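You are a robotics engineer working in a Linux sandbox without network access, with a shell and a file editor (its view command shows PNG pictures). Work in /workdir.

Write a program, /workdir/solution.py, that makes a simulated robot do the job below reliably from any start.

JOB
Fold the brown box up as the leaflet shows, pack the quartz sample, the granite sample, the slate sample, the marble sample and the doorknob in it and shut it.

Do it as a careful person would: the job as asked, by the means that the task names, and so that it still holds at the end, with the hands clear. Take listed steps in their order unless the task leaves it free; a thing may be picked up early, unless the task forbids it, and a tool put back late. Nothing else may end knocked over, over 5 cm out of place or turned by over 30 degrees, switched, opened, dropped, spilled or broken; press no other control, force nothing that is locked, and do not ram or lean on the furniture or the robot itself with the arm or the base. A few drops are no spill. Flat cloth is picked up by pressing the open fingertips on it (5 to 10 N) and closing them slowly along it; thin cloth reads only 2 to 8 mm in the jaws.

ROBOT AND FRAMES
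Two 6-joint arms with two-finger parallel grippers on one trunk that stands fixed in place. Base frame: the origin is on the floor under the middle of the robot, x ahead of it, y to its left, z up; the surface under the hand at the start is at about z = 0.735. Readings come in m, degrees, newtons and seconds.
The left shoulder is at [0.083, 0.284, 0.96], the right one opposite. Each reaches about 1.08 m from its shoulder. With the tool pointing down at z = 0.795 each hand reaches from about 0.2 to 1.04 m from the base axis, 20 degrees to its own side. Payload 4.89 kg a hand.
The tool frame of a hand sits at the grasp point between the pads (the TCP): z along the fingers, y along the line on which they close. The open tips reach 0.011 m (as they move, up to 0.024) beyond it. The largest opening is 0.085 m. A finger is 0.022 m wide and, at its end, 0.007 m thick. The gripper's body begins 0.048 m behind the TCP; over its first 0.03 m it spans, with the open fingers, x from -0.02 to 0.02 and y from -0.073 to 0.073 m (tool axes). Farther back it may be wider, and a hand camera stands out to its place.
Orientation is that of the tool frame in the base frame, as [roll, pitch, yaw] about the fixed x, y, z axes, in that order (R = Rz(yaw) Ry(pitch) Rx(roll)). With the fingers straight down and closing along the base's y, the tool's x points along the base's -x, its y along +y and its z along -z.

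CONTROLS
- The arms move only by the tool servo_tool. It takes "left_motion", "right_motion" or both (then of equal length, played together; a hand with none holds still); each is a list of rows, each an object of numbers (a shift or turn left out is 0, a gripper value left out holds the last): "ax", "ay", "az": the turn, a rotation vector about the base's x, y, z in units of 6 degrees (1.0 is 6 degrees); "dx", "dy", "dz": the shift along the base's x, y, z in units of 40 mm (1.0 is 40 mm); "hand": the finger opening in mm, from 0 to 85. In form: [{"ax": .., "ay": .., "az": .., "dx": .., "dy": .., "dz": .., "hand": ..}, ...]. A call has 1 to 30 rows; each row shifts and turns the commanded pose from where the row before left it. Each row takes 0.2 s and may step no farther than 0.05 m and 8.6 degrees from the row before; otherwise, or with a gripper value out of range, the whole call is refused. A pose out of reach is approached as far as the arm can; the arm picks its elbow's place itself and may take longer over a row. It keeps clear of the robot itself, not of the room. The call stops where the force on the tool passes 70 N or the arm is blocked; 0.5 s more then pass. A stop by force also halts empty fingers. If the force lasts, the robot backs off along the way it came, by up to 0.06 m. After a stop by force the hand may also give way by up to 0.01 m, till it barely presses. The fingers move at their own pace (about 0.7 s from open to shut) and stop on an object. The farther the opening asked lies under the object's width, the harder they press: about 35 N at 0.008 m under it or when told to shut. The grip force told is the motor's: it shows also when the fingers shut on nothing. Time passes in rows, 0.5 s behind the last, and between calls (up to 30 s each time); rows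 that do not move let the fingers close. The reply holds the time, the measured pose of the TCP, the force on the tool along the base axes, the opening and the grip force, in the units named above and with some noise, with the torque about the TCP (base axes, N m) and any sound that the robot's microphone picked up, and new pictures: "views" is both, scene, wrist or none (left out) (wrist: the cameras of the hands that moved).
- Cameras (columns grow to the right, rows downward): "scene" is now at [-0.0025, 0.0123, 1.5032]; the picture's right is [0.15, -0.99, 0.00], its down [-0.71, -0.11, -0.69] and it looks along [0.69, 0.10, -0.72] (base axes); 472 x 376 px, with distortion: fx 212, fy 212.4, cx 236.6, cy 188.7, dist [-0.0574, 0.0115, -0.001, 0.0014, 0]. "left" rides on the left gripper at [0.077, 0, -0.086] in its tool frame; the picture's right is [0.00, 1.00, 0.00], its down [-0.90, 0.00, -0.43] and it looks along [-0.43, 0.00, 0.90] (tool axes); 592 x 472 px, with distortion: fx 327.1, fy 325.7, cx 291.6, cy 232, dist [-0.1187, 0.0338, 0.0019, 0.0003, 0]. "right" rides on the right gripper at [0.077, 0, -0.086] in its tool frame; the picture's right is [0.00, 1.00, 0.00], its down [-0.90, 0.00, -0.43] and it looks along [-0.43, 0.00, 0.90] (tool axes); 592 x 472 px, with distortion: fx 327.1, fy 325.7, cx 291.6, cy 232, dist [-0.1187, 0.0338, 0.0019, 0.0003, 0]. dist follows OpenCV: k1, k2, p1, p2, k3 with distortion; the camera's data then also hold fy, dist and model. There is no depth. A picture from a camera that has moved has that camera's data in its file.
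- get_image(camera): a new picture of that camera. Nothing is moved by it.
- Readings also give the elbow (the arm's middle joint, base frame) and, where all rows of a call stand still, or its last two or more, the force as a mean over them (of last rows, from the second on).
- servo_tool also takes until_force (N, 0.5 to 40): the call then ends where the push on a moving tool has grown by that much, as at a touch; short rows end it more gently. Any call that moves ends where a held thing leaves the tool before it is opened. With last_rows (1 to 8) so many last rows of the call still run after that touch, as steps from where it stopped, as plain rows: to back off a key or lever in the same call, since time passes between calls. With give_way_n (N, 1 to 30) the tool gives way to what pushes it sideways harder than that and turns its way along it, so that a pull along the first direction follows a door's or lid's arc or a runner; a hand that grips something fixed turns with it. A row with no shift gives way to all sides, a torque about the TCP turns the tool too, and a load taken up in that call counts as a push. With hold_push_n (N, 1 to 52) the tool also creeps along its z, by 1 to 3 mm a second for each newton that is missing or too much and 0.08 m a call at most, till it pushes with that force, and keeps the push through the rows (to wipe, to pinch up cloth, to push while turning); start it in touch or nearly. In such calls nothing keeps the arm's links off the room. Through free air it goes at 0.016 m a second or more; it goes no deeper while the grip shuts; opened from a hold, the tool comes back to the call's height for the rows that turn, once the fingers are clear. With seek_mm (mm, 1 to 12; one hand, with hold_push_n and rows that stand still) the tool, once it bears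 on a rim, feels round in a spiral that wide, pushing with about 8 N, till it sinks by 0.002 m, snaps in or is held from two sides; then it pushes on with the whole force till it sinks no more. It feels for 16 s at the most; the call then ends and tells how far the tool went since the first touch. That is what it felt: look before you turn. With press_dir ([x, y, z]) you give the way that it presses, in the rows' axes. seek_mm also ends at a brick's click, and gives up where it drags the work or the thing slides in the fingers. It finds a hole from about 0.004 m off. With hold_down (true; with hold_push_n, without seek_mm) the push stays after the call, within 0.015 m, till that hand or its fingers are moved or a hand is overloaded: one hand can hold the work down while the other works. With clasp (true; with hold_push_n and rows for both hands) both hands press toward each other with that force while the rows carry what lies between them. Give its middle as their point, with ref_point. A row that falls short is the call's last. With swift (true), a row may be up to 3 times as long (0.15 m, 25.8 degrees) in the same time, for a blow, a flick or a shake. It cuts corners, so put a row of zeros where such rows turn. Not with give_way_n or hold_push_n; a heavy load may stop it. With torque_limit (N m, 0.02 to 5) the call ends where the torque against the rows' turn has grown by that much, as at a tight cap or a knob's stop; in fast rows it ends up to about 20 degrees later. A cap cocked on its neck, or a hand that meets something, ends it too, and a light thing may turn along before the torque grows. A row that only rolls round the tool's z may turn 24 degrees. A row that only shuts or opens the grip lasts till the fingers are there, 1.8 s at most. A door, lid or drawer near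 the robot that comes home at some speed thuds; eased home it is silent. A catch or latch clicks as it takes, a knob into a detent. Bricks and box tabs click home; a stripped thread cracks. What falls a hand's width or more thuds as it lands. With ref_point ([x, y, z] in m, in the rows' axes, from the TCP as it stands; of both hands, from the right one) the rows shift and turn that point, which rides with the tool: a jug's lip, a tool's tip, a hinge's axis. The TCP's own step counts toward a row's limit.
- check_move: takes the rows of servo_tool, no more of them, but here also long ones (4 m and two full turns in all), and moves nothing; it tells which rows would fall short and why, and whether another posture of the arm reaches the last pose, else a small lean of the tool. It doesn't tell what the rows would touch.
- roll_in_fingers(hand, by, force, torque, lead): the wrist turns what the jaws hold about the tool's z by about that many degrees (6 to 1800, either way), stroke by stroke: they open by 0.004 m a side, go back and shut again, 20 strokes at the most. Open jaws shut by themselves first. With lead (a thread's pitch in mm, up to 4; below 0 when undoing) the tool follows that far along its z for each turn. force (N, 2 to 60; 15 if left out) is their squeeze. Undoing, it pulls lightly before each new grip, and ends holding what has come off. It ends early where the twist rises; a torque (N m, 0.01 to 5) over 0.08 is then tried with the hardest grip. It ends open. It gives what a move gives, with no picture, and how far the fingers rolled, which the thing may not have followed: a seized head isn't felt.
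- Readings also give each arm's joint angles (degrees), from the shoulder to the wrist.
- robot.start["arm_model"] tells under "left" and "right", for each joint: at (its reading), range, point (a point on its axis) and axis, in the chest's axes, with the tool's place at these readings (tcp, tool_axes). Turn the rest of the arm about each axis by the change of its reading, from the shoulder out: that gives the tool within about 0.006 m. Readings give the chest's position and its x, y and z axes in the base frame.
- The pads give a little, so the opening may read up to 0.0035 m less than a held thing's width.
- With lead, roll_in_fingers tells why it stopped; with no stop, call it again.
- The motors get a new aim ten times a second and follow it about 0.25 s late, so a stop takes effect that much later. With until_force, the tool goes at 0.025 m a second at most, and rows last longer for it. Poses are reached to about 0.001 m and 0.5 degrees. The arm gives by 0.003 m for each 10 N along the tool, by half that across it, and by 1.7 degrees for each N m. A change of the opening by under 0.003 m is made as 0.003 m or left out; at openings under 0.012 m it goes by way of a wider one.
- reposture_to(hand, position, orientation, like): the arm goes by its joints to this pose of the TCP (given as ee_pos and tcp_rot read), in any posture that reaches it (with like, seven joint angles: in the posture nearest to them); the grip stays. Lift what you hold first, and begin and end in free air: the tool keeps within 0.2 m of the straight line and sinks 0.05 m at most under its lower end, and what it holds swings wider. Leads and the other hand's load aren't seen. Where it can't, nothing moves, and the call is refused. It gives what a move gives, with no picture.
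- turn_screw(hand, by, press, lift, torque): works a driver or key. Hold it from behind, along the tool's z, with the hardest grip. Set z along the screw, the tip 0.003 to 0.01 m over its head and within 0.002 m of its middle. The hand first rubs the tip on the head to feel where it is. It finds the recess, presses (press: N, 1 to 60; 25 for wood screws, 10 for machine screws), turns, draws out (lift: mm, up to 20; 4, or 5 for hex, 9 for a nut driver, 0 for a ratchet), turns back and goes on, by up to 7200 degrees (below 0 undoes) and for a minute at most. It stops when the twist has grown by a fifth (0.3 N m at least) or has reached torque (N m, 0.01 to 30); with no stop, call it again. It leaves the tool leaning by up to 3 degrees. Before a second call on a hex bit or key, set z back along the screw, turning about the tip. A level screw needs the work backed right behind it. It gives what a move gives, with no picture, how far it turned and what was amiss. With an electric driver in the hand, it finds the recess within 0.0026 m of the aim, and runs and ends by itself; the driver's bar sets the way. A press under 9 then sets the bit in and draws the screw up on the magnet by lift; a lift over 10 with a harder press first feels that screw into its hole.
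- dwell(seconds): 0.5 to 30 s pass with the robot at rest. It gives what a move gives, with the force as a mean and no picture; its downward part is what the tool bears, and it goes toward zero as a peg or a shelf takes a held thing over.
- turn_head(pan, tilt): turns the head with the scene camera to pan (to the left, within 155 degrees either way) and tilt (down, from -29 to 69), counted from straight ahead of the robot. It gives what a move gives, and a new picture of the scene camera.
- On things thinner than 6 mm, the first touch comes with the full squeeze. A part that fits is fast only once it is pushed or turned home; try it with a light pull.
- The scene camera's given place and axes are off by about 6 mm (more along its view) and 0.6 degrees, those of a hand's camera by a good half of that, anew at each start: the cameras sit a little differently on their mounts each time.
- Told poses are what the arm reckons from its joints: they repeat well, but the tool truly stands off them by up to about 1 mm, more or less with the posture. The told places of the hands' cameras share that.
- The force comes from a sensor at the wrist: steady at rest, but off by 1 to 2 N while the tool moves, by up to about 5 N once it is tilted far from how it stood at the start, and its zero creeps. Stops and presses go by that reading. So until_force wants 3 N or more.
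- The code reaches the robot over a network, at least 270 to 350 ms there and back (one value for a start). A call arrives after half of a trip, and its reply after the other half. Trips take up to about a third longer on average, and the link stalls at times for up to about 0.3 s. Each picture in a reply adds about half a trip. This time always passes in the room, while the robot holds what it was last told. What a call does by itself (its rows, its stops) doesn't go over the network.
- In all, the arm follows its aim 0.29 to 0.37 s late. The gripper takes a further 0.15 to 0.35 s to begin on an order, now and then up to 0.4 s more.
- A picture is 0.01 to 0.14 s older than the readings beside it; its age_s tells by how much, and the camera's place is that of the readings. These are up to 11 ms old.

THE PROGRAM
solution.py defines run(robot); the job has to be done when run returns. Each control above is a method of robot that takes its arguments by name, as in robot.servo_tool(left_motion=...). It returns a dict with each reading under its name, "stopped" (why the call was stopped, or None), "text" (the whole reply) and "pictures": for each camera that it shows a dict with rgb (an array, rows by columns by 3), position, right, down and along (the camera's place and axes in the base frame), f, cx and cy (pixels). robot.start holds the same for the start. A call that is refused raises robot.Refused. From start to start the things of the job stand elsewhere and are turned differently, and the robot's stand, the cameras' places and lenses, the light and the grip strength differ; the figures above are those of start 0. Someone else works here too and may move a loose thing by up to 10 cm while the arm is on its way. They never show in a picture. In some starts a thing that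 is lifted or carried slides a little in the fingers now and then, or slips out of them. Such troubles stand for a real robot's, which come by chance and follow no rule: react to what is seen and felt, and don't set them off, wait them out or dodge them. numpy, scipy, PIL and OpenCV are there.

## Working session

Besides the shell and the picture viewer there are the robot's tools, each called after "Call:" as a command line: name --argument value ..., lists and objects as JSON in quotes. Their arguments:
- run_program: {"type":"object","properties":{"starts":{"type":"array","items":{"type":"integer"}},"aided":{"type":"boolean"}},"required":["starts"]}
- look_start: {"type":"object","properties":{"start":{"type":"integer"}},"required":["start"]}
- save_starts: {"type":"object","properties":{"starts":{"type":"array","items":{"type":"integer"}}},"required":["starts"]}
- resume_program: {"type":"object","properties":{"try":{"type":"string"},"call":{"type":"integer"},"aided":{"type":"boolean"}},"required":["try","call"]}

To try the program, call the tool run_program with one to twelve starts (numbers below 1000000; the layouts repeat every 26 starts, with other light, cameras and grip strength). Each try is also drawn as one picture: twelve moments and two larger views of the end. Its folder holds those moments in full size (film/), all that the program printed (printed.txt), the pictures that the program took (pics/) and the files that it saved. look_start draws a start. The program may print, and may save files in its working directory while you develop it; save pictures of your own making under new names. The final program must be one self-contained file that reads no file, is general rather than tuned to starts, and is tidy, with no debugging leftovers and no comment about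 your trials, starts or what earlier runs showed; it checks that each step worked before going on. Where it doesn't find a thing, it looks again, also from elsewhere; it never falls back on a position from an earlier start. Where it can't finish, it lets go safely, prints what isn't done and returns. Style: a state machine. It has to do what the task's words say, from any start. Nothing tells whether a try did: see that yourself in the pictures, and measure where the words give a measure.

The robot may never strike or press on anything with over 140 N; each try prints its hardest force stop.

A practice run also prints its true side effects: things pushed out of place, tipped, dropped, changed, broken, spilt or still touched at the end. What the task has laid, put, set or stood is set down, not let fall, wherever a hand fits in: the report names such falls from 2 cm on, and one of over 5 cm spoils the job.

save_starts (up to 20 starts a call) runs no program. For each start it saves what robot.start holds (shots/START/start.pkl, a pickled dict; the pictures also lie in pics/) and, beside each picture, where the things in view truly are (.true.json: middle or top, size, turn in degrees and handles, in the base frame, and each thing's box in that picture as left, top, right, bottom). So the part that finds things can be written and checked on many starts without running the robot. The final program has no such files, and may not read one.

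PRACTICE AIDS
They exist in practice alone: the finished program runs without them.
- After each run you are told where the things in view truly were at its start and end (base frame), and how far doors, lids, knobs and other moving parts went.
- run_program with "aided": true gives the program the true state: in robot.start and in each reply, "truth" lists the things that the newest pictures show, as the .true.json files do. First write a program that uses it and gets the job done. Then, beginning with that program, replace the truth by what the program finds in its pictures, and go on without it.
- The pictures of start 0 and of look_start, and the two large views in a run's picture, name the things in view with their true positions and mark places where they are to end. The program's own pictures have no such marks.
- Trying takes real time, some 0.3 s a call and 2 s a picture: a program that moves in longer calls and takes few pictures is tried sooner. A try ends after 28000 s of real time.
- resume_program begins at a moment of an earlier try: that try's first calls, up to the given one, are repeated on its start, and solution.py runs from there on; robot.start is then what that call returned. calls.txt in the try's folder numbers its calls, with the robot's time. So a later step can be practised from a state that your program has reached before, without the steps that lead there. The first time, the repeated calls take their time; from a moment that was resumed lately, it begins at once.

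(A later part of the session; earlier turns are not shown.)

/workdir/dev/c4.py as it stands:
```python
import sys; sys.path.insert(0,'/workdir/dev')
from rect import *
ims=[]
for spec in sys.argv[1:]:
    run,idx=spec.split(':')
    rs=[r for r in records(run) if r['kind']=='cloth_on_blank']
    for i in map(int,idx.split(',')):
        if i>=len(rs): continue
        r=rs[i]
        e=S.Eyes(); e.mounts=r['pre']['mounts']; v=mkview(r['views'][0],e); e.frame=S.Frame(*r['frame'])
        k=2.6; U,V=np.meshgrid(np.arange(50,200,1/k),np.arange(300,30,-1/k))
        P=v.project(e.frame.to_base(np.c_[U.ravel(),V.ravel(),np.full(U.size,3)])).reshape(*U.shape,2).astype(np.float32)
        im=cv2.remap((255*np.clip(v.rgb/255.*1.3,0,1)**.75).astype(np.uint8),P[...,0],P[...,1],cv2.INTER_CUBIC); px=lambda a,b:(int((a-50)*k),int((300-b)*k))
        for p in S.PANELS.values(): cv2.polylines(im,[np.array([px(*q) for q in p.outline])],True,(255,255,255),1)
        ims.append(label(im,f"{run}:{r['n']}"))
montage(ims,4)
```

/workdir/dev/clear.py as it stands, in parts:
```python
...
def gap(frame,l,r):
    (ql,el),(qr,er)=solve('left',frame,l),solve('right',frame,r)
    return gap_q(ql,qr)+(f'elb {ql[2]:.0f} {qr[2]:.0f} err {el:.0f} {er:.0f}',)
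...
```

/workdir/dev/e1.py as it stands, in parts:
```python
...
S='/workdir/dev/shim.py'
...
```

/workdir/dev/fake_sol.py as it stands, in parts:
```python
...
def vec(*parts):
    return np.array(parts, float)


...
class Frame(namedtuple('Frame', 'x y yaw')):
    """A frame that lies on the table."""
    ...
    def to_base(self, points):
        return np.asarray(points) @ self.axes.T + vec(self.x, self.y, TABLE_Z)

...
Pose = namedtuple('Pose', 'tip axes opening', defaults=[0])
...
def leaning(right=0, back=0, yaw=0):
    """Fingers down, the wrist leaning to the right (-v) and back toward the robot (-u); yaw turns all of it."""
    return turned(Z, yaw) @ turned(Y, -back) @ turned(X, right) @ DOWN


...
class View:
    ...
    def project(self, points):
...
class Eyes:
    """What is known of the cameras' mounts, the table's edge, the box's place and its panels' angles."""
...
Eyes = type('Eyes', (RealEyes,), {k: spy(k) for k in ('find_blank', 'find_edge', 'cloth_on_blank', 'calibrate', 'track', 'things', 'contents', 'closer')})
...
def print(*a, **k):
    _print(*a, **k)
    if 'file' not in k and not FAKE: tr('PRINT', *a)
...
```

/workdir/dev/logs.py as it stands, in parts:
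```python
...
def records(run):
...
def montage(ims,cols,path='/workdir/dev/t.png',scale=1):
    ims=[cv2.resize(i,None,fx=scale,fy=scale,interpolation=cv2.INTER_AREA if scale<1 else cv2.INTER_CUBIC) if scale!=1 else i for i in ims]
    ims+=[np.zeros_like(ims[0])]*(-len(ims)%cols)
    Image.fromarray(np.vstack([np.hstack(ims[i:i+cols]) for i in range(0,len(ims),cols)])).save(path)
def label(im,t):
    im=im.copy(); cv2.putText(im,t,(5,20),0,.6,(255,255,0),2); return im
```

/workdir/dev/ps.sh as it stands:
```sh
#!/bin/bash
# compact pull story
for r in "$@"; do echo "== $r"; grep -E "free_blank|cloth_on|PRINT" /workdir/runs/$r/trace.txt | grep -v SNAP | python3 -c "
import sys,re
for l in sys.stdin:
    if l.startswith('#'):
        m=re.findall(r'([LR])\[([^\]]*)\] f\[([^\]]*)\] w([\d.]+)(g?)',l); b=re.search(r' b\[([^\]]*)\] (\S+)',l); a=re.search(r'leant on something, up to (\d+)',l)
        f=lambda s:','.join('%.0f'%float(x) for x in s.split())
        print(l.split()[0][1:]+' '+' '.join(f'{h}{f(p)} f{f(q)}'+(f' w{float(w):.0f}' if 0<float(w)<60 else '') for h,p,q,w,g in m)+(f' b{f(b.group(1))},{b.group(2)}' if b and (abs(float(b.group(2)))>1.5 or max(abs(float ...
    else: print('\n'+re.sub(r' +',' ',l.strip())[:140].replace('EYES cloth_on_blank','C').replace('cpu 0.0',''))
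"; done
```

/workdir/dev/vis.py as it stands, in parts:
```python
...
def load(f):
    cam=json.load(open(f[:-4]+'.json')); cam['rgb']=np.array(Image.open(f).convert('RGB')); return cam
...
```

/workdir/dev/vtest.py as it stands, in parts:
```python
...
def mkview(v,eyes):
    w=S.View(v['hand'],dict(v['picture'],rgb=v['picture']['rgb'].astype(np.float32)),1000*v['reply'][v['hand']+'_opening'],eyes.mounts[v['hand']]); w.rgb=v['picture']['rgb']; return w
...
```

```bash
cd /workdir; dev/ps.sh 049_start62 049_start88 049_start114 049_start100 049_start126 049_start152 049_start102 049_start128 | cut -c1-1100; python3 dev/c4.py 049_start62:1 049_start100:1 049_start126:1 049_start88:1,3 049_start114:1,2,3
```

```text
== 049_start62

C ['1 d30 [ 85.3 194.7] [121.3 201. ]', '-1 d30 [97.2 93.4] [133.2 87. ]'] [[1.066, 0.355, 0.768]] 
5 L141,88,110 f1,-1,0; 6 R-25,-7,10 f-1,-2,-1; 7 R-25,-8,8 f-11,-10,42; 8 L142,87,50 f-0,-1,1; 9 L142,88,15 f1,-1,3; 10 L142,88,13 f1,-0,7; 11 L145,89,13 f2,1,8 w7; 12 L142,86,28 f0,-2,-3 w7; 13 L140,86,46 f-0,-3,-6 w7; 14 L139,86,52 f-1,-2,-6 w7; 16 L141,78,55 f-2,1,-6 w6; 17 L143,70,56 f-2,3,-6 w6 b6,-2,-0.1; 18 L145,63,57 f-1,4,-7 w6 b8,-3,-1.2; 19 L146,56,58 f-2,5,-6 w6 b9,-5,-2.5; 21 L148,62,60 f-1,1,-6 w6 b10,-5,-2.8; 22 L149,71,61 f-1,-1,-5 w6 b10,-5,-2.8; 23 L150,78,61 f-3,-4,-6 w6 b10,-4,-2.8; 24 L150,86,60 f-4,-8,-7 w7 b10,-3,-1.8; 25 L152,93,60 f-6,-11,-8 w7 b9,-0,-0.7; 26 L152,101,59 f-8,-13,-8 w7 b8,2,0.9; 28 L154,96,60 f-7,-6,-7 w7 b8,2,1.0; 29 L157,89,61 f-6,-2,-7 w6 b8,2,1.0; 30 L159,82,60 f-6,1,-6 w6 b9,2,0.5; 31 L162,74,60 f-5,2,-6 w6 b10,1,-0.5; 32 L164,66,59 f-5,3,-6 w6 b11,-0,-1.2; 33 L166,58,59 f-4,4,-6 w6 b12,-2,-2.1; 35 L168,65,60 f-5,0,-5 w6 b12,-2,-2.3; 36 L170,72,60 f-6,-2,-6 w6 b12,-2,-2.3; 37 L171,79,59 f-8,-5,-7 w6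 b12,-2,-2.5; 38 L173,86,57 f-11,-10,-9 w7 b12,-2,-2.2; 40 L185,90,62 f0,-1,0 w6 b12,-2,-2.2; 41 L202,89,60 f-2,-1,-0 w6 b12,-2,-2.2; 42 L206,
C ['1 d30 [ 85.2 192. ] [121.2 215. ]', '-1 d6 [121.8 88.2] [157.8 71. ]'] [] 
50 L120,213,110 f0,-1,2; 51 R-25,-8,10 f-1,-2,-2; 52 R-25,-8,8 f-11,-11,42; 53 L121,214,49 f0,-1,1; 54 L121,213,10 f1,-1,4; 55 L121,213,10 f-0,-0,8; 56 L124,211,10 f2,-4,9 w4; 57 L114,208,23 f2,-1,-0 w4; 58 L105,204,37 f2,-0,-1 w4; 59 L96,199,52 f4,-0,-1 w4; 60 L95,198,54 f4,-0,-1 w4; 62 L83,198,66 f5,-1,-2 w4; 63 L75,199,72 f2,-0,-1 w2; 64 L75,199,74 f2,0,-1 w2; 
PRINT END t126 n65 B=12 lid=7 {}
== 049_start88

C ['1 d30 [ 85.2 195. ] [121.2 201. ]', '-1 d30 [97.3 92.7] [133.3 87. ]'] [[1.066, 0.355, 0.768]] 
5 L140,112,110 f-1,-0,1 w44; 6 R-25,-8,10 f0,0,3; 7 R-25,-8,8 f-9,-5,43; 8 L141,112,50 f-1,-0,2 w44; 9 L141,113,14 f-1,0,4 w44; 10 L141,113,12 f-2,0,7 w45; 11 L143,113,11 f0,2,7 w8; 12 L147,123,24 f-2,-1,1 w7; 13 L151,133,37 f-2,-4,-1 w8; 14 L153,136,42 f-3,-6,-2 w8; 17 L159,142,44 f-4,-8,-2 w8; 18 L165,146,47 f-6,-9,-2 w8 b2,6,1.6; 19 L171,150,48 f-9,-12,-4 w8 b3,8,2.6; 22 L177,145,49 f-9,-9,-3 w8 b3,8,2.8; 23 L183,139,48 f-10,-7,-3 w8 b3,8,2.7; 24 L190,132,49 f-11,-6,-4 w8 b3,8,2.7; 25 L196,126,49 f-13,-5,-4 w7 b3,8,2.8; 26 L201,120,49 f-14,-6,-4 w7 b4,8,2.7; 29 L169,109,19 f-0,0,3 w7 b4,8,2.4; 30 L166,109,24 f-1,0,1 w60 b4,8,2.4; 31 L166,108,109 f-1,0,1 w60 b4,8,2.5; 32 R-22,-5,64 f0,1,0 b2,6,2.5; 33 L19,59,248 f-0,-1,-0 b2,6,2.5; 
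C ['1 d26 [ 89.3 191. ] [125.3 195. ]', '-1 d28 [99.2 96. ] [135.2 89. ]'] [] 
35 L125,195,111 f-1,-0,1; 36 R-24,-8,10 f0,1,1; 37 R-24,-8,8 f-10,-5,44; 38 L125,194,51 f-1,-0,1; 39 L125,195,6 f-2,-0,4; 40 L125,195,5 f-1,-0,7; 41 L128,195,5 f-0,2,9 w7; 42 L120,205,18 f-0,-0,0 w7; 43 L112,216,30 f-0,-0,-0 w7 b1,6,1.0; 44 L106,226,43 f0,-1,-0 w7 b1,6,0.9; 45 L99,235,54 f2,-2,-1 w7 b1,6,1.0; 47 L100,246,68 f1,-1,-1 w7 b1,6,1.0; 48 L99,250,74 f1,-0,-1 w7 b1,6,1.0; 51 L116,246,72 f-2,0,-0 w7 b1,6,1.0; 52 L133,241,69 f-2,0,1 w7 b1,6,1.1; 53 L151,237,66 f-2,1,1 w7 b1,6,0.9; 54 L159,235,65 f-2,0,1 w7 b2,7,1.1; 56 L174,228,58 f-2,1,2 w7 b2,7,1.1; 57 L188,221,50 f-2,1,2 w7 b2,7,1.1; 58 L198,216,45 f-2,1,2 w7 b2,7,1.1; 60 L151,199,20 f-2,0,1 w7 b2,7,1.1; 61 L149,200,26 f-1,0,1 b2,7,1.1; 62 L149,199,111 f-2,1,0 b2,7,1.1; 63 R-24,-7,64 f1,1,0; 64 L18,59,249 f0,-0,-0; 
C ['-1 d30 [97.4 89.7] [133.4 93. ]'] [] 
66 L9,204,7 f-0,-0,-0 R10,-104,8 f1,-0,2; 67 L-25,204,4 f4,-1,11 R-24,-106,6 f4,-0,10 b-29,-1,-0.9; 68 L3,203,73 f-0,0,0; 69 R3,-105,73 f-0,0,-0; 70 L18,60,250 f-1,-0,-0; 
C ['-1 d26 [101.3 93. ] [137.3 97. ]'] [] 

PRINT END t140 n71 {}
== 049_start114

C ['1 d32 [ 83.5 194. ] [119.5 199. ]', '-1 d30 [97.2 92.4] [133.2 87. ]'] [[1.066, 0.355, 0.768]] 
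8 L141,68,111 f-0,-0,-0 w44; 9 R-25,-9,9 f-0,-2,2; 10 R-25,-8,8 f-9,-9,43; 11 L141,69,50 f-0,-0,0 w44; 12 L141,69,13 f-0,0,2 w44; 13 L142,69,11 f-0,1,8 w45; 14 L143,70,9 f3,3,8 w5; 15 L144,60,23 f-1,0,-1 w2; 16 L146,50,39 f-0,-0,-0 w2; 17 L147,46,44 f-1,1,-1 w2; 19 L159,42,56 f-0,1,-1 w2; 20 L164,41,60 f-1,1,-1 w2; 22 L169,58,61 f-0,-0,-1 w2; 23 L174,75,61 f-1,-0,-1 w2; 24 L180,93,61 f-1,-0,-0 w2; 25 L182,98,60 f-2,-1,-2 w2; 27 L199,98,58 f-3,-0,-2 w2; 28 L207,99,58 f-2,-0,-1 w2; 30 L167,74,19 f0,0,-0 w2; 31 L164,74,24 f-0,-0,-0 w60; 32 L163,73,109 f-0,0,-1 w60; 33 R-24,-8,65 f0,-1,-1; 34 L16,59,249 f0,-0,-0; 
C ['1 d30 [ 85.2 195. ] [121.2 201. ]', '-1 d3 [124.7 79.7] [160.7 83. ]'] [] 
38 L121,200,110 f-1,-1,0; 39 R-24,-8,10 f0,-1,2; 40 R-24,-7,8 f-9,-9,43; 41 L121,201,50 f-0,-0,-0; 42 L121,200,9 f-0,-0,3; 43 L122,200,8 f-0,-0,8; 44 L124,198,8 f-2,-5,7 w6; 45 L115,201,22 f1,-0,-1 w5; 46 L105,202,37 f0,-1,-0 w2; 47 L96,202,52 f1,-0,-2 w2; 48 L95,202,53 f-0,-0,-1 w2; 50 L83,202,66 f2,-1,-2 w2; 51 L77,202,73 f4,-1,-3 w2; 53 L93,204,74 f-0,-0,-1 w2; 54 L112,204,73 f-0,-0,-1 w2; 55 L129,206,74 f-1,-0,-0 w2; 56 L135,206,74 f-0,0,-1 w2; 58 L151,208,66 f-1,-0,0 w2; 59 L168,209,58 f-1,-1,-0 w2; 60 L184,210,50 f-0,-0,1 w2; 61 L195,211,44 f-1,-0,0 w2; 63 L152,208,20 f0,0,0 w2; 64 L149,208,24 f-0,-0,-0; 65 L150,209,109 f0,-0,-1; 66 R-22,-6,64 f1,-2,-1; 67 L18,62,249 f0,0,-0; 
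C ['1 d16 [ 97.9 178.7] [133.9 223. ]', '-1 d8 [121.5 74. ] [157.5 81. ]'] [] 
71 L10,205,8 f0,-0,0 R10,-105,8 f0,-0,-0 b-3,-2,2.7; 72 L-24,205,3 f3,-0,12 R-25,-105,6 f6,-1,9 b-35,-1,2.7; 73 L3,204,74 f-1,-0,-1 b-6,-0,2.8; 74 R5,-105,8 f1,-1,-0 b-3,7,4.5; 
PRINT Trouble while trying to free_blank: stopped in row 2 (right hand): the force on the tool passed its limit at 70 N (the readings are fr
75 L3,204,110 f0,-0,-0 b-3,7,4.4; 76 R5,-104,110 f1,-1,-1 b-3,7,4.5; 77 L18,60,250 f0,0,-1 b-3,7,4.3; 
C ['-1 d4 [124.5 78.5] [160.5 65. ]'] [] 

PRINT END t155 n79 {}
== 049_start100

C ['1 d44 [ 71.3 196.7] [107.3 215. ]', '-1 d36 [91.2 96.8] [127.2 91. ]'] [[1.016, 0.354, 0.768]] 
6 L135,91,110 f-0,0,-0; 7 R-25,-8,10 f-0,-1,1; 8 R-26,-8,8 f-9,-10,43; 9 L135,92,50 f0,0,0; 10 L136,92,16 f0,1,3; 11 L136,92,14 f0,1,7; 12 L138,92,14 f2,1,8 w6; 13 L136,90,30 f1,-1,-2 w4; 14 L134,88,47 f0,-2,-5 w4; 15 L134,87,52 f-1,-1,-6 w4; 17 L135,80,56 f-0,1,-6 w4; 18 L137,72,57 f-1,5,-5 w4; 19 L139,62,62 f0,0,-1 w4; 20 L141,55,62 f-0,1,-1 w4; 22 L144,73,62 f1,-0,-0 w4; 23 L146,91,63 f1,-0,-1 w4; 24 L149,108,64 f0,-1,-1 w4; 25 L151,125,64 f-0,-1,-2 w4; 27 L154,108,64 f0,1,-1 w4; 28 L156,89,63 f0,0,-1 w4; 29 L159,72,62 f0,1,-1 w4; 30 L161,56,61 f0,1,-1 w4; 32 L165,73,62 f1,0,-0 w4; 33 L169,90,61 f0,0,-1 w4; 34 L173,107,61 f-0,-0,-1 w4; 35 L176,120,60 f-1,-2,-2 w4; 37 L188,106,60 f-1,0,-1 w4; 38 L198,92,59 f-2,1,-2 w4; 39 L200,89,59 f-2,1,-2 w4; 41 L161,90,20 f1,1,1 w4; 42 L159,89,24 f1,0,-1; 43 L158,89,109 f-0,1,-1; 44 R-23,-6,66 f0,-1,-0; 45 L16,60,248 f1,-1,-0; 
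C ['1 d46 [ 69.5 196.5] [105.5 217. ]', '-1 d12 [115.5 92.7] [151.5 89. ]'] [] 
48 L106,216,111 f0,-0,0; 49 R-25,-8,9 f0,-1,0 b1,-3,-1.7; 50 R-25,-8,8 f-8,-9,43 b1,-3,-1.7; 51 L106,216,51 f0,1,0 b1,-3,-1.9; 52 L106,216,9 f-0,1,2 b1,-3,-1.9; 53 L106,216,8 f-1,0,7 b1,-3,-1.9; 54 L107,212,8 f-1,-8,7 w6 b2,-2,-1.9; 55 L99,213,22 f1,-0,-1 w4 b2,-2,-1.9; 56 L90,209,38 f1,-0,-1 w4 b2,-2,-2.0; 57 L81,205,52 f3,-1,-3 w4 b2,-2,-1.8; 58 L81,204,54 f2,-2,-3 w4 b2,-2,-1.8; 60 L68,204,66 f6,-3,-4 w4; 61 L62,204,72 f6,-3,-4 w4; 62 L61,204,73 f5,-3,-3 w4; 64 L69,206,74 f1,-2,-3 w4; 65 L87,207,73 f-1,-2,-2 w4; 66 L104,208,73 f-6,-4,-3 w4; 67 L113,209,73 f-4,-2,-3 w4; 68 L118,209,72 f-6,-4,-4 w4; 
PRINT END t138 n69 B=20 lid=6 {}
== 049_start126

C ['1 d44 [ 71.2 197. ] [107.2 213. ]', '-1 d36 [91.3 97.1] [127.3 91. ]'] [[1.016, 0.354, 0.768]] 
5 L135,112,111 f1,0,0 w44; 6 R-26,-7,10 f0,2,-1; 7 R-26,-8,9 f-9,-6,43; 8 L135,113,50 f0,0,0 w44; 9 L136,113,16 f0,0,3 w44; 10 L136,113,14 f-0,1,7 w45; 11 L138,114,14 f3,3,9 w8; 12 L140,121,26 f-1,-5,-1 w8; 13 L144,134,38 f1,-3,-2 w7; 14 L146,137,42 f0,-5,-2 w7; 17 L152,140,45 f-2,-7,-3 w7; 18 L159,147,48 f-2,-4,-2 w6; 19 L164,151,49 f-4,-7,-3 w7; 20 L169,154,51 f-5,-9,-4 w7; 23 L174,148,51 f-5,-6,-4 w6; 24 L179,142,51 f-5,-4,-3 w6; 25 L185,136,51 f-6,-3,-3 w6; 26 L191,129,51 f-5,-3,-3 w6; 27 L196,122,51 f-5,-2,-3 w6; 28 L198,118,51 f-6,-2,-3 w6; 31 L160,109,19 f1,1,2 w6; 32 L158,110,24 f0,0,-0 w60; 33 L157,109,109 f1,0,-0 w60; 34 R-24,-6,63 f0,2,-3; 35 L16,59,248 f0,0,0; 
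C ['1 d46 [ 69.3 191. ] [105.3 211. ]', '-1 d16 [111.3 99. ] [147.3 97. ]'] [] 
37 L105,211,110 f-0,0,1; 38 R-24,-8,10 f0,2,-1; 39 R-25,-8,9 f-8,-6,43; 40 L105,211,50 f0,0,0; 41 L106,211,8 f-0,0,3; 42 L106,211,7 f-1,-0,8; 43 L108,210,7 f-1,-1,8 w6; 44 L99,217,21 f4,-3,-1 w5; 45 L96,220,27 f3,-4,-2 w5; 46 L91,224,33 f3,-7,-3 w5; 47 L87,227,40 f3,-8,-4 w5 b-2,6,2.1; 48 L82,230,46 f1,-10,-4 w5 b-3,8,3.4; 49 L79,231,51 f-0,-11,-6 w5 b-3,8,4.1; 51 L78,239,58 f1,-8,-4 w5 b-3,9,4.3; 52 L78,243,64 f-1,-11,-6 w5 b-3,9,4.3; 53 L78,247,70 f-2,-11,-6 w5 b-3,9,4.3; 55 L85,246,69 f-6,-9,-5 w5 b-2,9,3.6; 56 L93,244,68 f-8,-8,-4 w5 b0,8,2.5; 57 L101,242,66 f-9,-8,-4 w5 b2,7,1.1; 58 L110,239,65 f-9,-9,-5 w5; 59 L118,237,62 f-10,-9,-4 w5 b6,5,-1.8; 60 L126,236,61 f-11,-10,-5 w5 b8,6,-3.2; 62 L134,233,58 f-11,-7,-3 w5 b9,5,-4.9; 63 L142,229,56 f-11,-7,-3 w5 b11,4,-6.4; 
PRINT END t124 n63 B=14 lid=3 {}
== 049_start152

C ['1 d44 [ 71.2 197. ] [107.2 213. ]', '-1 d36 [91.4 97.2] [127.4 93. ]'] [[1.016, 0.354, 0.768]] 
9 L134,69,110 f0,1,-0 w44 b1,-7,-0.3; 10 R-25,-7,10 f0,2,2 b1,-7,-0.4; 11 R-25,-8,9 f-8,-7,44 b1,-7,-0.2; 12 L135,69,50 f0,0,-0 w44 b1,-7,-0.4; 13 L136,68,14 f2,0,2 w44 b2,-6,-0.4; 14 L136,68,12 f1,0,8 w45 b2,-6,-0.4; 15 L138,70,10 f4,4,8 w2 b2,-6,-0.4; 16 L138,59,23 f1,1,-1 w2 b2,-6,-0.4; 17 L140,50,38 f0,1,-1 w2 b2,-6,-0.4; 18 L140,46,43 f1,0,-1 w2 b2,-6,-0.4; 21 L153,42,56 f0,1,-1 w2 b2,-6,-0.4; 22 L157,41,60 f0,1,-1 w2 b2,-6,-0.4; 24 L163,58,60 f1,1,-0 w2 b2,-6,-0.4; 25 L168,75,59 f1,0,-1 w2; 26 L174,92,60 f1,1,-1 w2; 27 L176,98,60 f1,0,-1 w2; 29 L194,99,58 f0,0,-1 w2; 30 L201,98,58 f-0,1,-1 w2; 32 L161,74,18 f1,1,0 w2; 33 L159,74,23 f1,1,-0; 34 L158,72,108 f1,1,-1; 35 R-24,-6,65 f0,1,-0 b2,-6,-0.2; 36 L17,58,247 f-0,0,-0 b2,-6,-0.2; 
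C ['1 d44 [ 71.2 198. ] [107.2 215. ]', '-1 d14 [113.4 95.4] [149.4 99. ]'] [] 
41 L107,215,110 f1,1,-1; 42 R-25,-8,10 f-1,1,1; 43 R-25,-8,9 f-8,-7,43; 44 L107,215,50 f0,0,0; 45 L108,215,9 f0,1,2; 46 L108,216,8 f-0,0,8; 47 L109,212,8 f-0,-6,7 w6; 48 L100,212,22 f0,1,-1 w2; 49 L91,209,38 f1,1,-1 w2; 50 L82,206,52 f1,0,-2 w2; 51 L82,205,53 f2,0,-2 w2; 53 L70,205,66 f4,-1,-3 w2; 54 L62,205,72 f5,-2,-3 w2; 56 L70,206,73 f1,-0,-2 w2; 57 L88,208,73 f0,-0,-2 w2; 58 L105,208,73 f-2,-2,-3 w2; 59 L119,209,71 f-7,-4,-4 w2; 61 L127,208,67 f-8,-5,-4 w2 b5,-4,-1.8; 62 L135,209,63 f-9,-6,-4 w2 b6,-4,-2.4; 63 L142,209,58 f-11,-7,-4 w2 b7,-4,-3.8; 64 L151,210,54 f-10,-8,-4 w2 b10,-4,-6.0; 65 L158,209,49 f-13,-10,-4 w2 b11,-4,-6.8; 67 L150,219,18 f-6,-7,-1 w2 b11,-5,-7.2; 68 L148,220,23 f1,1,-0 w60 b11,-5,-7.2; 69 L148,222,108 f1,1,-1 w60 b11,-5,-7.1; 70 R-18,-5,64 f-0,1,-1 b7,-7,-7.0; 71 L18,63,248 f0,1,0 b7,-7,-7.0; 
C ['1 d38 [ 77.5 202.2] [113.5 229. ]', '-1 d16 [111.3 93. ] [147.3 105. ]'] [] 
76 L10,204,7 f0,0,1 R11,-105,7 f-1,1,1; 77 L-25,205,4 f4,0,10 R-24,-105,6 f4,1,10 b-33,-6,0.3; 78 L4,204,73 f-0,1,0; 79 R4,-105,73 f-1,0,-1; 80 L18,60,250 f-0,0,0; 
C ['1 d42 [ 73.8 203.4] [109.8 225. ]', '-1 d14 [113.2 92. ] [149.2 101. ]'] [] 

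PRINT END t154 n83 {}
== 049_start102

C ['1 d48 [ 67.2 228.4] [103.2 271. ]'] [] 
7 L102,270,110 f1,-0,-0; 8 R-26,-7,10 f-0,1,2; 9 R-25,-8,8 f-2,-10,44; 10 L103,271,50 f1,0,0; 11 L103,271,9 f0,-0,2; 12 L103,271,8 f0,-1,8; 13 L105,267,8 f-2,-9,8 w3; 14 L98,263,20 f3,3,-0 w3; 15 L89,252,33 f1,-0,-0 w2; 16 L81,242,46 f2,0,-1 w2; 17 L77,237,54 f2,0,-1 w2; 19 L65,237,67 f3,-0,-1 w2; 20 L58,236,74 f4,-1,-2 w2; 22 L75,238,74 f1,-1,-1 w2; 23 L93,240,74 f0,-0,-0 w2; 24 L110,241,73 f-1,-1,-1 w2; 25 L116,242,74 f-3,-2,-1 w2; 27 L131,242,65 f-6,-2,-1 w2 b2,4,-1.6; 28 L139,243,60 f-6,-4,-2 w2 b4,4,-2.8; 29 L147,243,57 f-6,-4,-1 w2 b5,4,-4.5; 30 L155,244,53 f-8,-5,-1 w2 b6,3,-6.1; 31 L163,244,48 f-8,-5,-1 w2 b8,3,-7.7; 32 L172,245,45 f-6,-5,-1 w2 b11,4,-10.0; 33 L175,245,42 f-9,-6,-2 w2 b11,4,-10.0; 35 L151,273,18 f-3,-15,0 w3 b10,5,-9.3; 36 L151,268,23 f1,0,0 b10,5,-9.3; 37 L151,271,109 f1,0,-0 b10,5,-9.3; 38 R-22,-3,69 f0,0,2 b7,3,-9.0; 39 L18,63,249 f0,-0,-0 b7,3,-8.9; 
C ['1 d36 [ 78.3 237.1] [114.3 287. ]'] [] 
42 L10,204,8 f0,-0,2 R10,-106,8 f1,0,3; 43 L-25,206,4 f4,-1,9 R-25,-104,6 f5,-0,10 b-35,2,0.4; 44 L3,205,74 f1,-0,-1; 45 R3,-105,75 f1,0,1; 46 L18,60,249 f-0,-0,-0; 
C ['1 d43 [ 71.4 232.6] [107.4 267. ]'] [] 

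PRINT END t89 n48 {}
== 049_start128

C ['1 d46 [ 68.4 228.6] [104.4 271. ]'] [] 
5 L104,271,110 f2,-0,1; 6 R-26,-7,9 f-1,0,1; 7 R-26,-8,9 f-4,-10,45; 8 L104,272,50 f2,0,-0; 9 L105,271,10 f1,0,1; 10 L105,271,9 f1,-0,8; 11 L106,271,9 f2,-0,8 w2; 12 L97,272,23 f2,0,-0 w2; 13 L87,273,39 f3,-0,-1 w2; 14 L79,274,54 f3,-1,-1 w2; 16 L79,282,67 f2,-5,-3 w2 b-3,7,0.7; 17 L78,285,71 f2,-7,-4 w2 b-4,8,1.4; 19 L86,284,71 f0,-7,-3 w2 b-4,8,1.2; 20 L94,283,69 f-1,-6,-2 w2 b-4,8,1.2; 21 L102,280,68 f-4,-6,-4 w2 b-4,8,1.2; 22 L111,278,66 f-6,-6,-2 w2 b-2,8,0.8; 23 L119,276,64 f-6,-7,-3 w2 b-1,9,-0.3; 24 L128,274,63 f-6,-7,-3 w2 b1,9,-1.6; 25 L135,272,62 f-6,-6,-4 w2 b2,9,-2.5; 27 L143,269,58 f-6,-5,-3 w2 b4,10,-4.3; 28 L150,266,55 f-7,-5,-3 w2 b5,10,-5.3; 29 L157,262,51 f-7,-5,-2 w2 b6,9,-6.5; 30 L165,258,48 f-6,-4,-1 w2 b7,9,-8.0; 31 L172,254,44 f-6,-3,-1 w2 b8,8,-9.0; 32 L176,253,43 f-4,-3,-1 w2 b10,8,-10.4; 34 L151,274,19 f2,-5,0 w2 b9,8,-10.8; 35 L149,274,24 f2,0,0 w60 b9,8,-10.6; 36 L149,274,109 f2,-0,-0 w60 b9,8,-10.4; 37 R-21,-4,68 f-1,1,0 b7,6,-10.0; 38 L18,61,249 f0,0,-0 b7,6,-10.1; 
C ['1 d36 [ 77.4 238. ] [113.4 281. ]'] [] 
40 L10,205,7 f1,-2,2 R10,-105,8 f-1,-0,4; 41 L-25,205,4 f4,1,10 R-24,-105,6 f3,0,9 b-36,3,0.2; 42 L3,205,74 f2,-0,-1 b-6,3,0.3; 43 R4,-105,75 f-0,0,0 b-7,2,0.1; 44 L18,60,250 f1,-0,0 b-7,2,0.1; 
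C ['1 d40 [ 74. 234.] [110. 273.]'] [] 

PRINT END t87 n45 {}
```

View /workdir/dev/t.png

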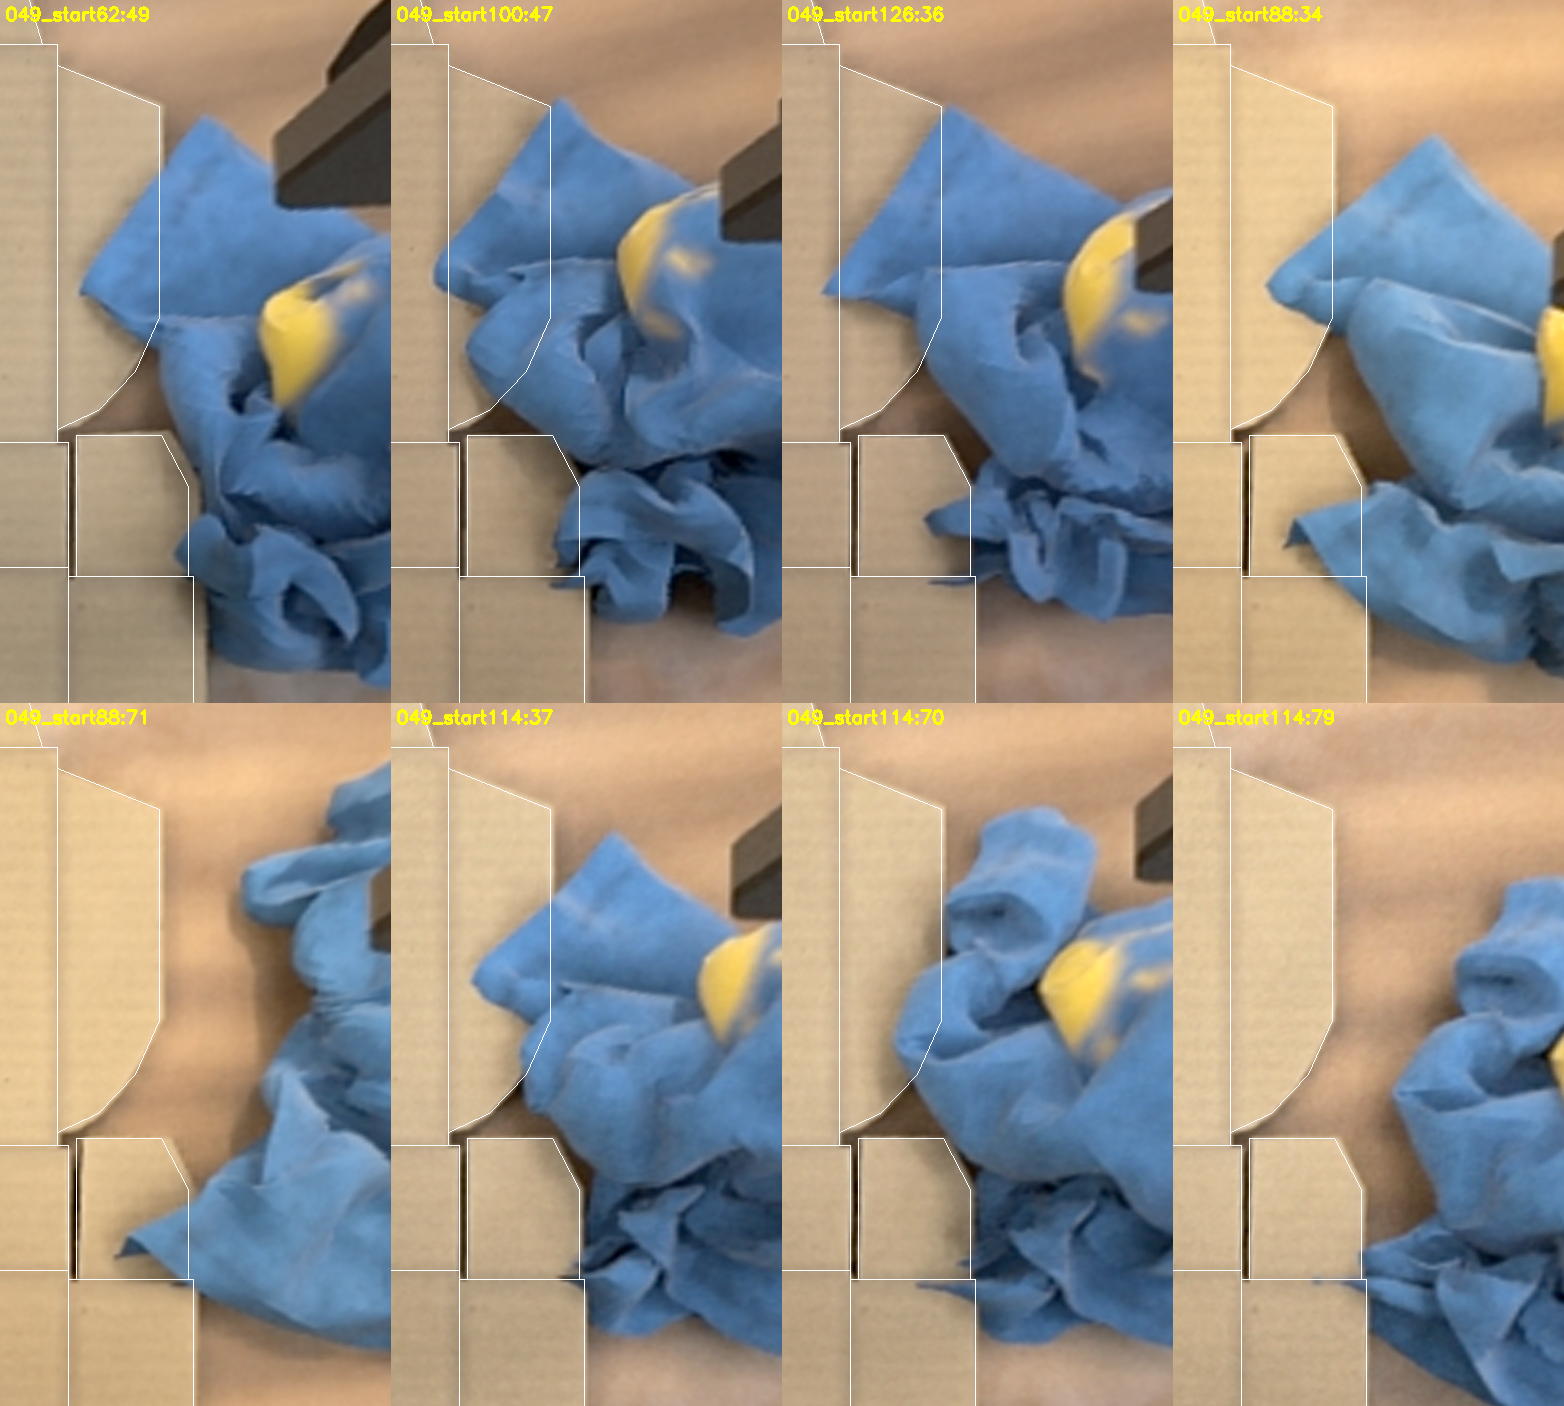

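```bash
cd /workdir; cat > dev/c5.py <<'E'
import sys; sys.path.insert(0,'/workdir/dev')
from rect import *
ims=[]
for spec in sys.argv[1:]:
    run,idx=spec.split(':')
    rs=[r for r in records(run) if r['kind']=='pic']
    for i in map(int,idx.split(',')):
        if i>=len(rs): continue
        r=rs[i]; e=S.Eyes(); v=mkview(r['views'][0],e); F=S.Frame(*r['frame'])
        c=v.project(F.to_base(np.array([[120.,85,22]])))[0]; x,y=int(np.clip(c[0],65,592-65)),int(np.clip(c[1],65,472-65))
        im=(255*np.clip(v.rgb/255.*1.4,0,1)**.75).astype(np.uint8)[y-65:y+65,x-65:x+65]
        ims.append(label(cv2.resize(im,None,fx=3,fy=3,interpolation=cv2.INTER_CUBIC),f"{run[9:]}:{r['n']}"))
montage(ims,4)
E
python3 dev/c5.py 049_start62:0,1,2,3,4,5 049_start100:0,1,2,5 049_start88:1,2
```

```text
(no output)
```

View /workdir/dev/t.png

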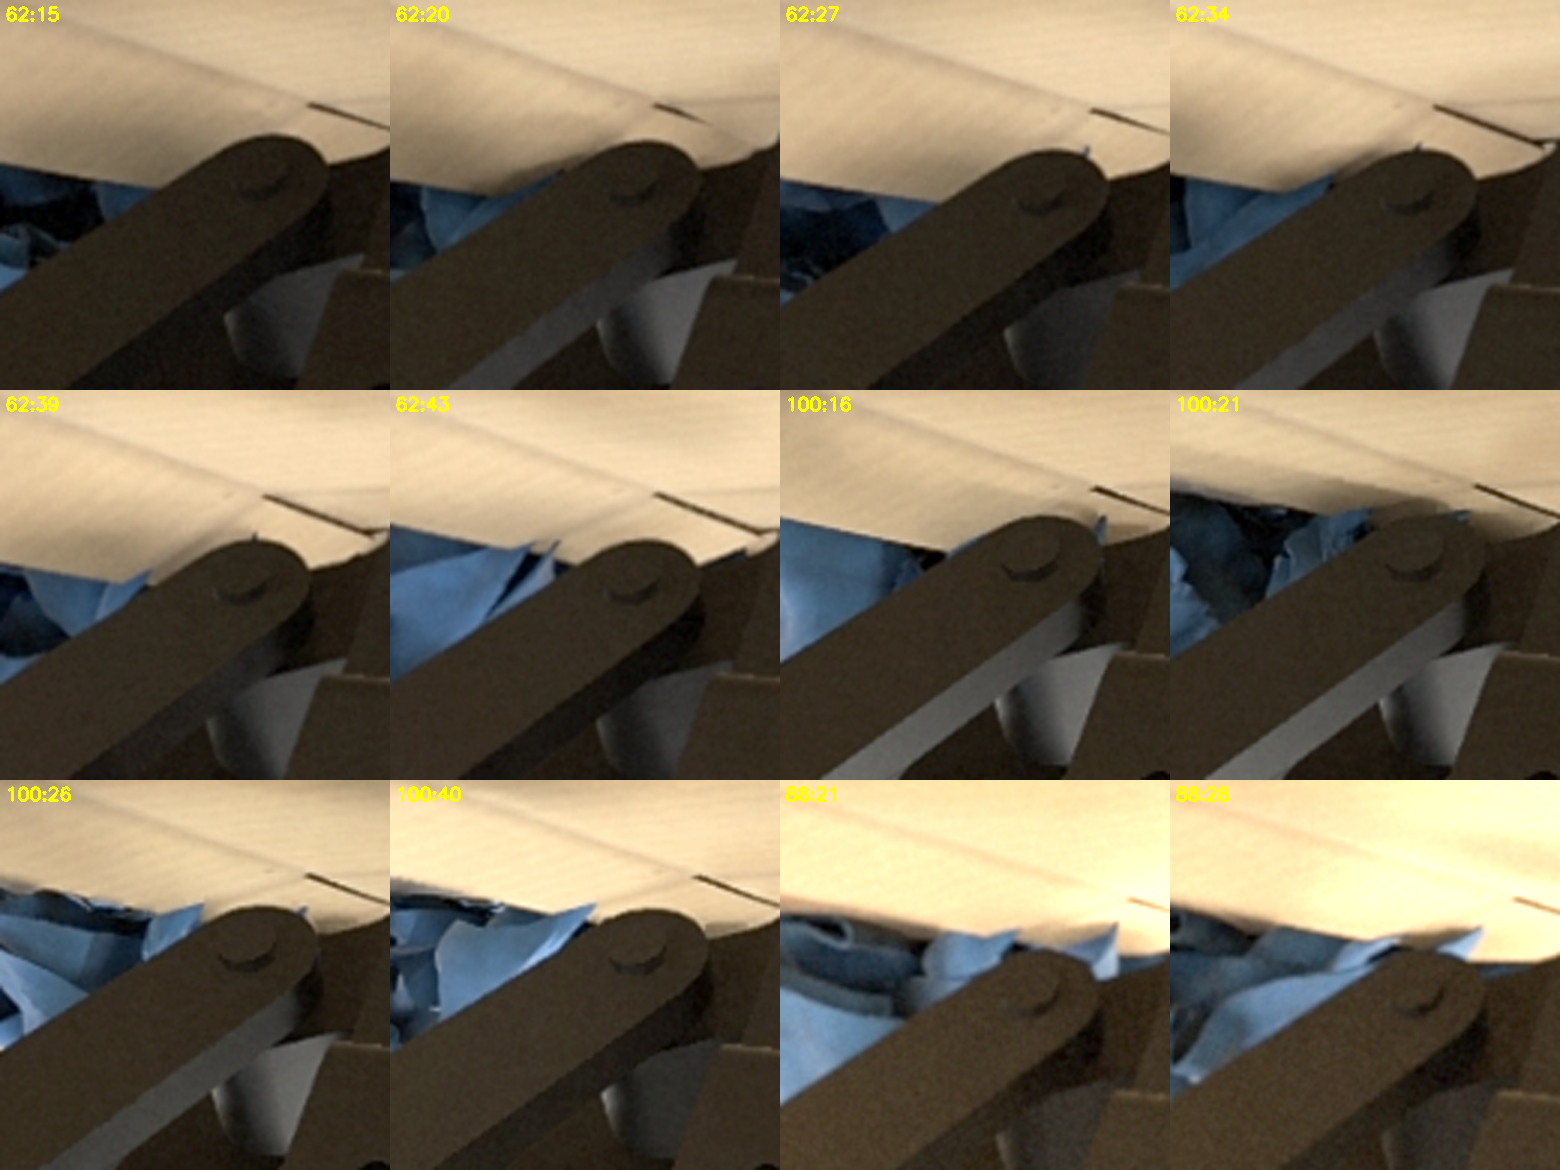

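```bash
cd /workdir
python3 - <<'E'
import sys; sys.path.insert(0,'/workdir/dev')
from clear import *
for k,F in ((10,Frame(869,236,-5.4)),(22,Frame(815,239,-11.3))):
  for r in (Pose(vec(-25,-8,9),leaning(back=36,yaw=65)),Pose(vec(-25,-40,9),leaning(back=36,yaw=65))):
    print(k,r.tip)
    for u,v,z in ((145,40,14),(158,5,14),(120,35,16),(128,0,16),(190,10,16),(195,20,14)):
        tip=vec(u,v,z); b=np.interp(F.to_base(tip)[0], (960, 1110), (16, 38))
        print('     ',(u,v,z),gap(F,Pose(tip,leaning(back=b, yaw=-10)),r),gap(F,Pose(tip,leaning(back=b+4, yaw=-35)),r))
E
```

```text
10 [-25.  -8.   9.]
      (145, 40, 14) (76, 'w2', 'grip', 'elb 44 35 err 0 0') (113, 'w2', 'grip', 'elb 43 35 err 0 0')
      (158, 5, 14) (48, 'w2', 'grip', 'elb 39 35 err 0 0') (86, 'w2', 'grip', 'elb 39 35 err 0 0')
      (120, 35, 16) (67, 'cam', 'grip', 'elb 48 35 err 0 0') (95, 'grip', 'grip', 'elb 48 35 err 0 0')
      (128, 0, 16) (42, 'cam', 'grip', 'elb 45 35 err 0 0') (81, 'grip', 'grip', 'elb 45 35 err 0 0')
      (190, 10, 16) (47, 'w2', 'grip', 'elb 32 35 err 0 0') (90, 'w2', 'grip', 'elb 29 35 err 0 0')
      (195, 20, 14) (52, 'w2', 'grip', 'elb 31 35 err 0 0') (97, 'w2', 'grip', 'elb 28 35 err 0 0')
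10 [-25. -40.   9.]
      (145, 40, 14) (103, 'w2', 'grip', 'elb 44 44 err 0 0') (137, 'grip', 'grip', 'elb 43 44 err 0 0')
      (158, 5, 14) (75, 'w2', 'grip', 'elb 39 44 err 0 0') (113, 'w2', 'grip', 'elb 39 44 err 0 0')
      (120, 35, 16) (96, 'cam', 'grip', 'elb 48 44 err 0 0') (118, 'grip', 'grip', 'elb 48 44 err 0 0')
      (128, 0, 16) (68, 'cam', 'grip', 'elb 45 44 err 0 0') (99, 'grip', 'grip', 'elb 45 44 err 0 0')
      (190, 10, 16) (73, 'w2', 'grip', 'elb 32 44 err 0 0') (117, 'w2', 'grip', 'elb 29 44 err 0 0')
      (195, 20, 14) (78, 'w2', 'grip', 'elb 31 44 err 0 0') (124, 'w2', 'grip', 'elb 28 44 err 0 0')
22 [-25.  -8.   9.]
      (145, 40, 14) (81, 'w2', 'grip', 'elb 51 51 err 0 0') (107, 'w2', 'grip', 'elb 51 51 err 0 0')
      (158, 5, 14) (58, 'w2', 'grip', 'elb 47 51 err 0 0') (84, 'w2', 'grip', 'elb 48 51 err 0 0')
      (120, 35, 16) (70, 'cam', 'grip', 'elb 57 51 err 0 0') (98, 'grip', 'grip', 'elb 58 51 err 0 0')
      (128, 0, 16) (47, 'cam', 'grip', 'elb 55 51 err 0 0') (77, 'w2', 'grip', 'elb 56 51 err 0 0')
      (190, 10, 16) (61, 'w2', 'grip', 'elb 42 51 err 0 0') (93, 'w2', 'grip', 'elb 41 51 err 0 0')
      (195, 20, 14) (65, 'w2', 'grip', 'elb 42 51 err 0 0') (99, 'w2', 'grip', 'elb 40 51 err 0 0')
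22 [-25. -40.   9.]
      (145, 40, 14) (106, 'w2', 'grip', 'elb 51 59 err 0 0') (133, 'w2', 'grip', 'elb 51 59 err 0 0')
      (158, 5, 14) (83, 'w2', 'grip', 'elb 47 59 err 0 0') (109, 'w2', 'grip', 'elb 48 59 err 0 0')
      (120, 35, 16) (98, 'cam', 'grip', 'elb 57 59 err 0 0') (119, 'grip', 'grip', 'elb 58 59 err 0 0')
      (128, 0, 16) (72, 'cam', 'grip', 'elb 55 59 err 0 0') (102, 'grip', 'grip', 'elb 56 59 err 0 0')
      (190, 10, 16) (84, 'w2', 'grip', 'elb 42 59 err 0 0') (117, 'w2', 'grip', 'elb 41 59 err 0 0')
      (195, 20, 14) (89, 'w2', 'grip', 'elb 42 59 err 0 0') (124, 'w2', 'grip', 'elb 40 59 err 0 0')
```

Call:
save_starts --starts '[140,166,192,178,204,230,154,180]'

```text
shots/140: start.pkl, pics/000_scene.true.json, pics/000_right.true.json, pics/000_left.true.json
shots/166: start.pkl, pics/000_scene.true.json, pics/000_right.true.json, pics/000_left.true.json
shots/192: start.pkl, pics/000_scene.true.json, pics/000_right.true.json, pics/000_left.true.json
shots/178: start.pkl, pics/000_scene.true.json, pics/000_right.true.json, pics/000_left.true.json
shots/204: start.pkl, pics/000_scene.true.json, pics/000_right.true.json, pics/000_left.true.json
shots/230: start.pkl, pics/000_scene.true.json, pics/000_right.true.json, pics/000_left.true.json
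shots/154: start.pkl, pics/000_scene.true.json, pics/000_right.true.json, pics/000_left.true.json
shots/180: start.pkl, pics/000_scene.true.json, pics/000_right.true.json, pics/000_left.true.json
```

```bash
cd /workdir; python3 - <<'E'
import sys; sys.path.insert(0,'/workdir/dev')
from rect import *
import pickle
for k in (140,166,192,178,204,230,154,180):
    s=pickle.load(open(f'/workdir/shots/{k}/start.pkl','rb')); print(k,s['left_ee_pos'][1],end='; ')
ims=[]
for run in ('049_start88','049_start100','049_start128'):
    r=[r for r in records(run) if r['kind']=='cloth_on_blank'][0]
    e=S.Eyes(); e.mounts=r['pre']['mounts']; v=mkview(r['views'][0],e); F=S.Frame(*r['frame'])
    k=1.3; U,V=np.meshgrid(np.arange(50,350,1/k),np.arange(400,-120,-1/k))
    P=v.project(F.to_base(np.c_[U.ravel(),V.ravel(),np.full(U.size,0)])).reshape(*U.shape,2).astype(np.float32)
    im=cv2.remap((255*np.clip(v.rgb/255.*1.2,0,1)**.75).astype(np.uint8),P[...,0],P[...,1],cv2.INTER_CUBIC); px=lambda a,b:(int((a-50)*k),int((400-b)*k))
    for a in range(100,350,50):
        for b in range(-100,400,50): cv2.circle(im,px(a,b),2 if (a%100 or b%100) else 4,(255,0,0),-1)
    ims.append(label(im,run))
montage(ims,3)
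E
```

```text
140 0.204; 166 0.2925; 192 0.1821; 178 0.3631; 204 0.3112; 230 0.2666; 154 0.2303; 180 0.3071; 
```

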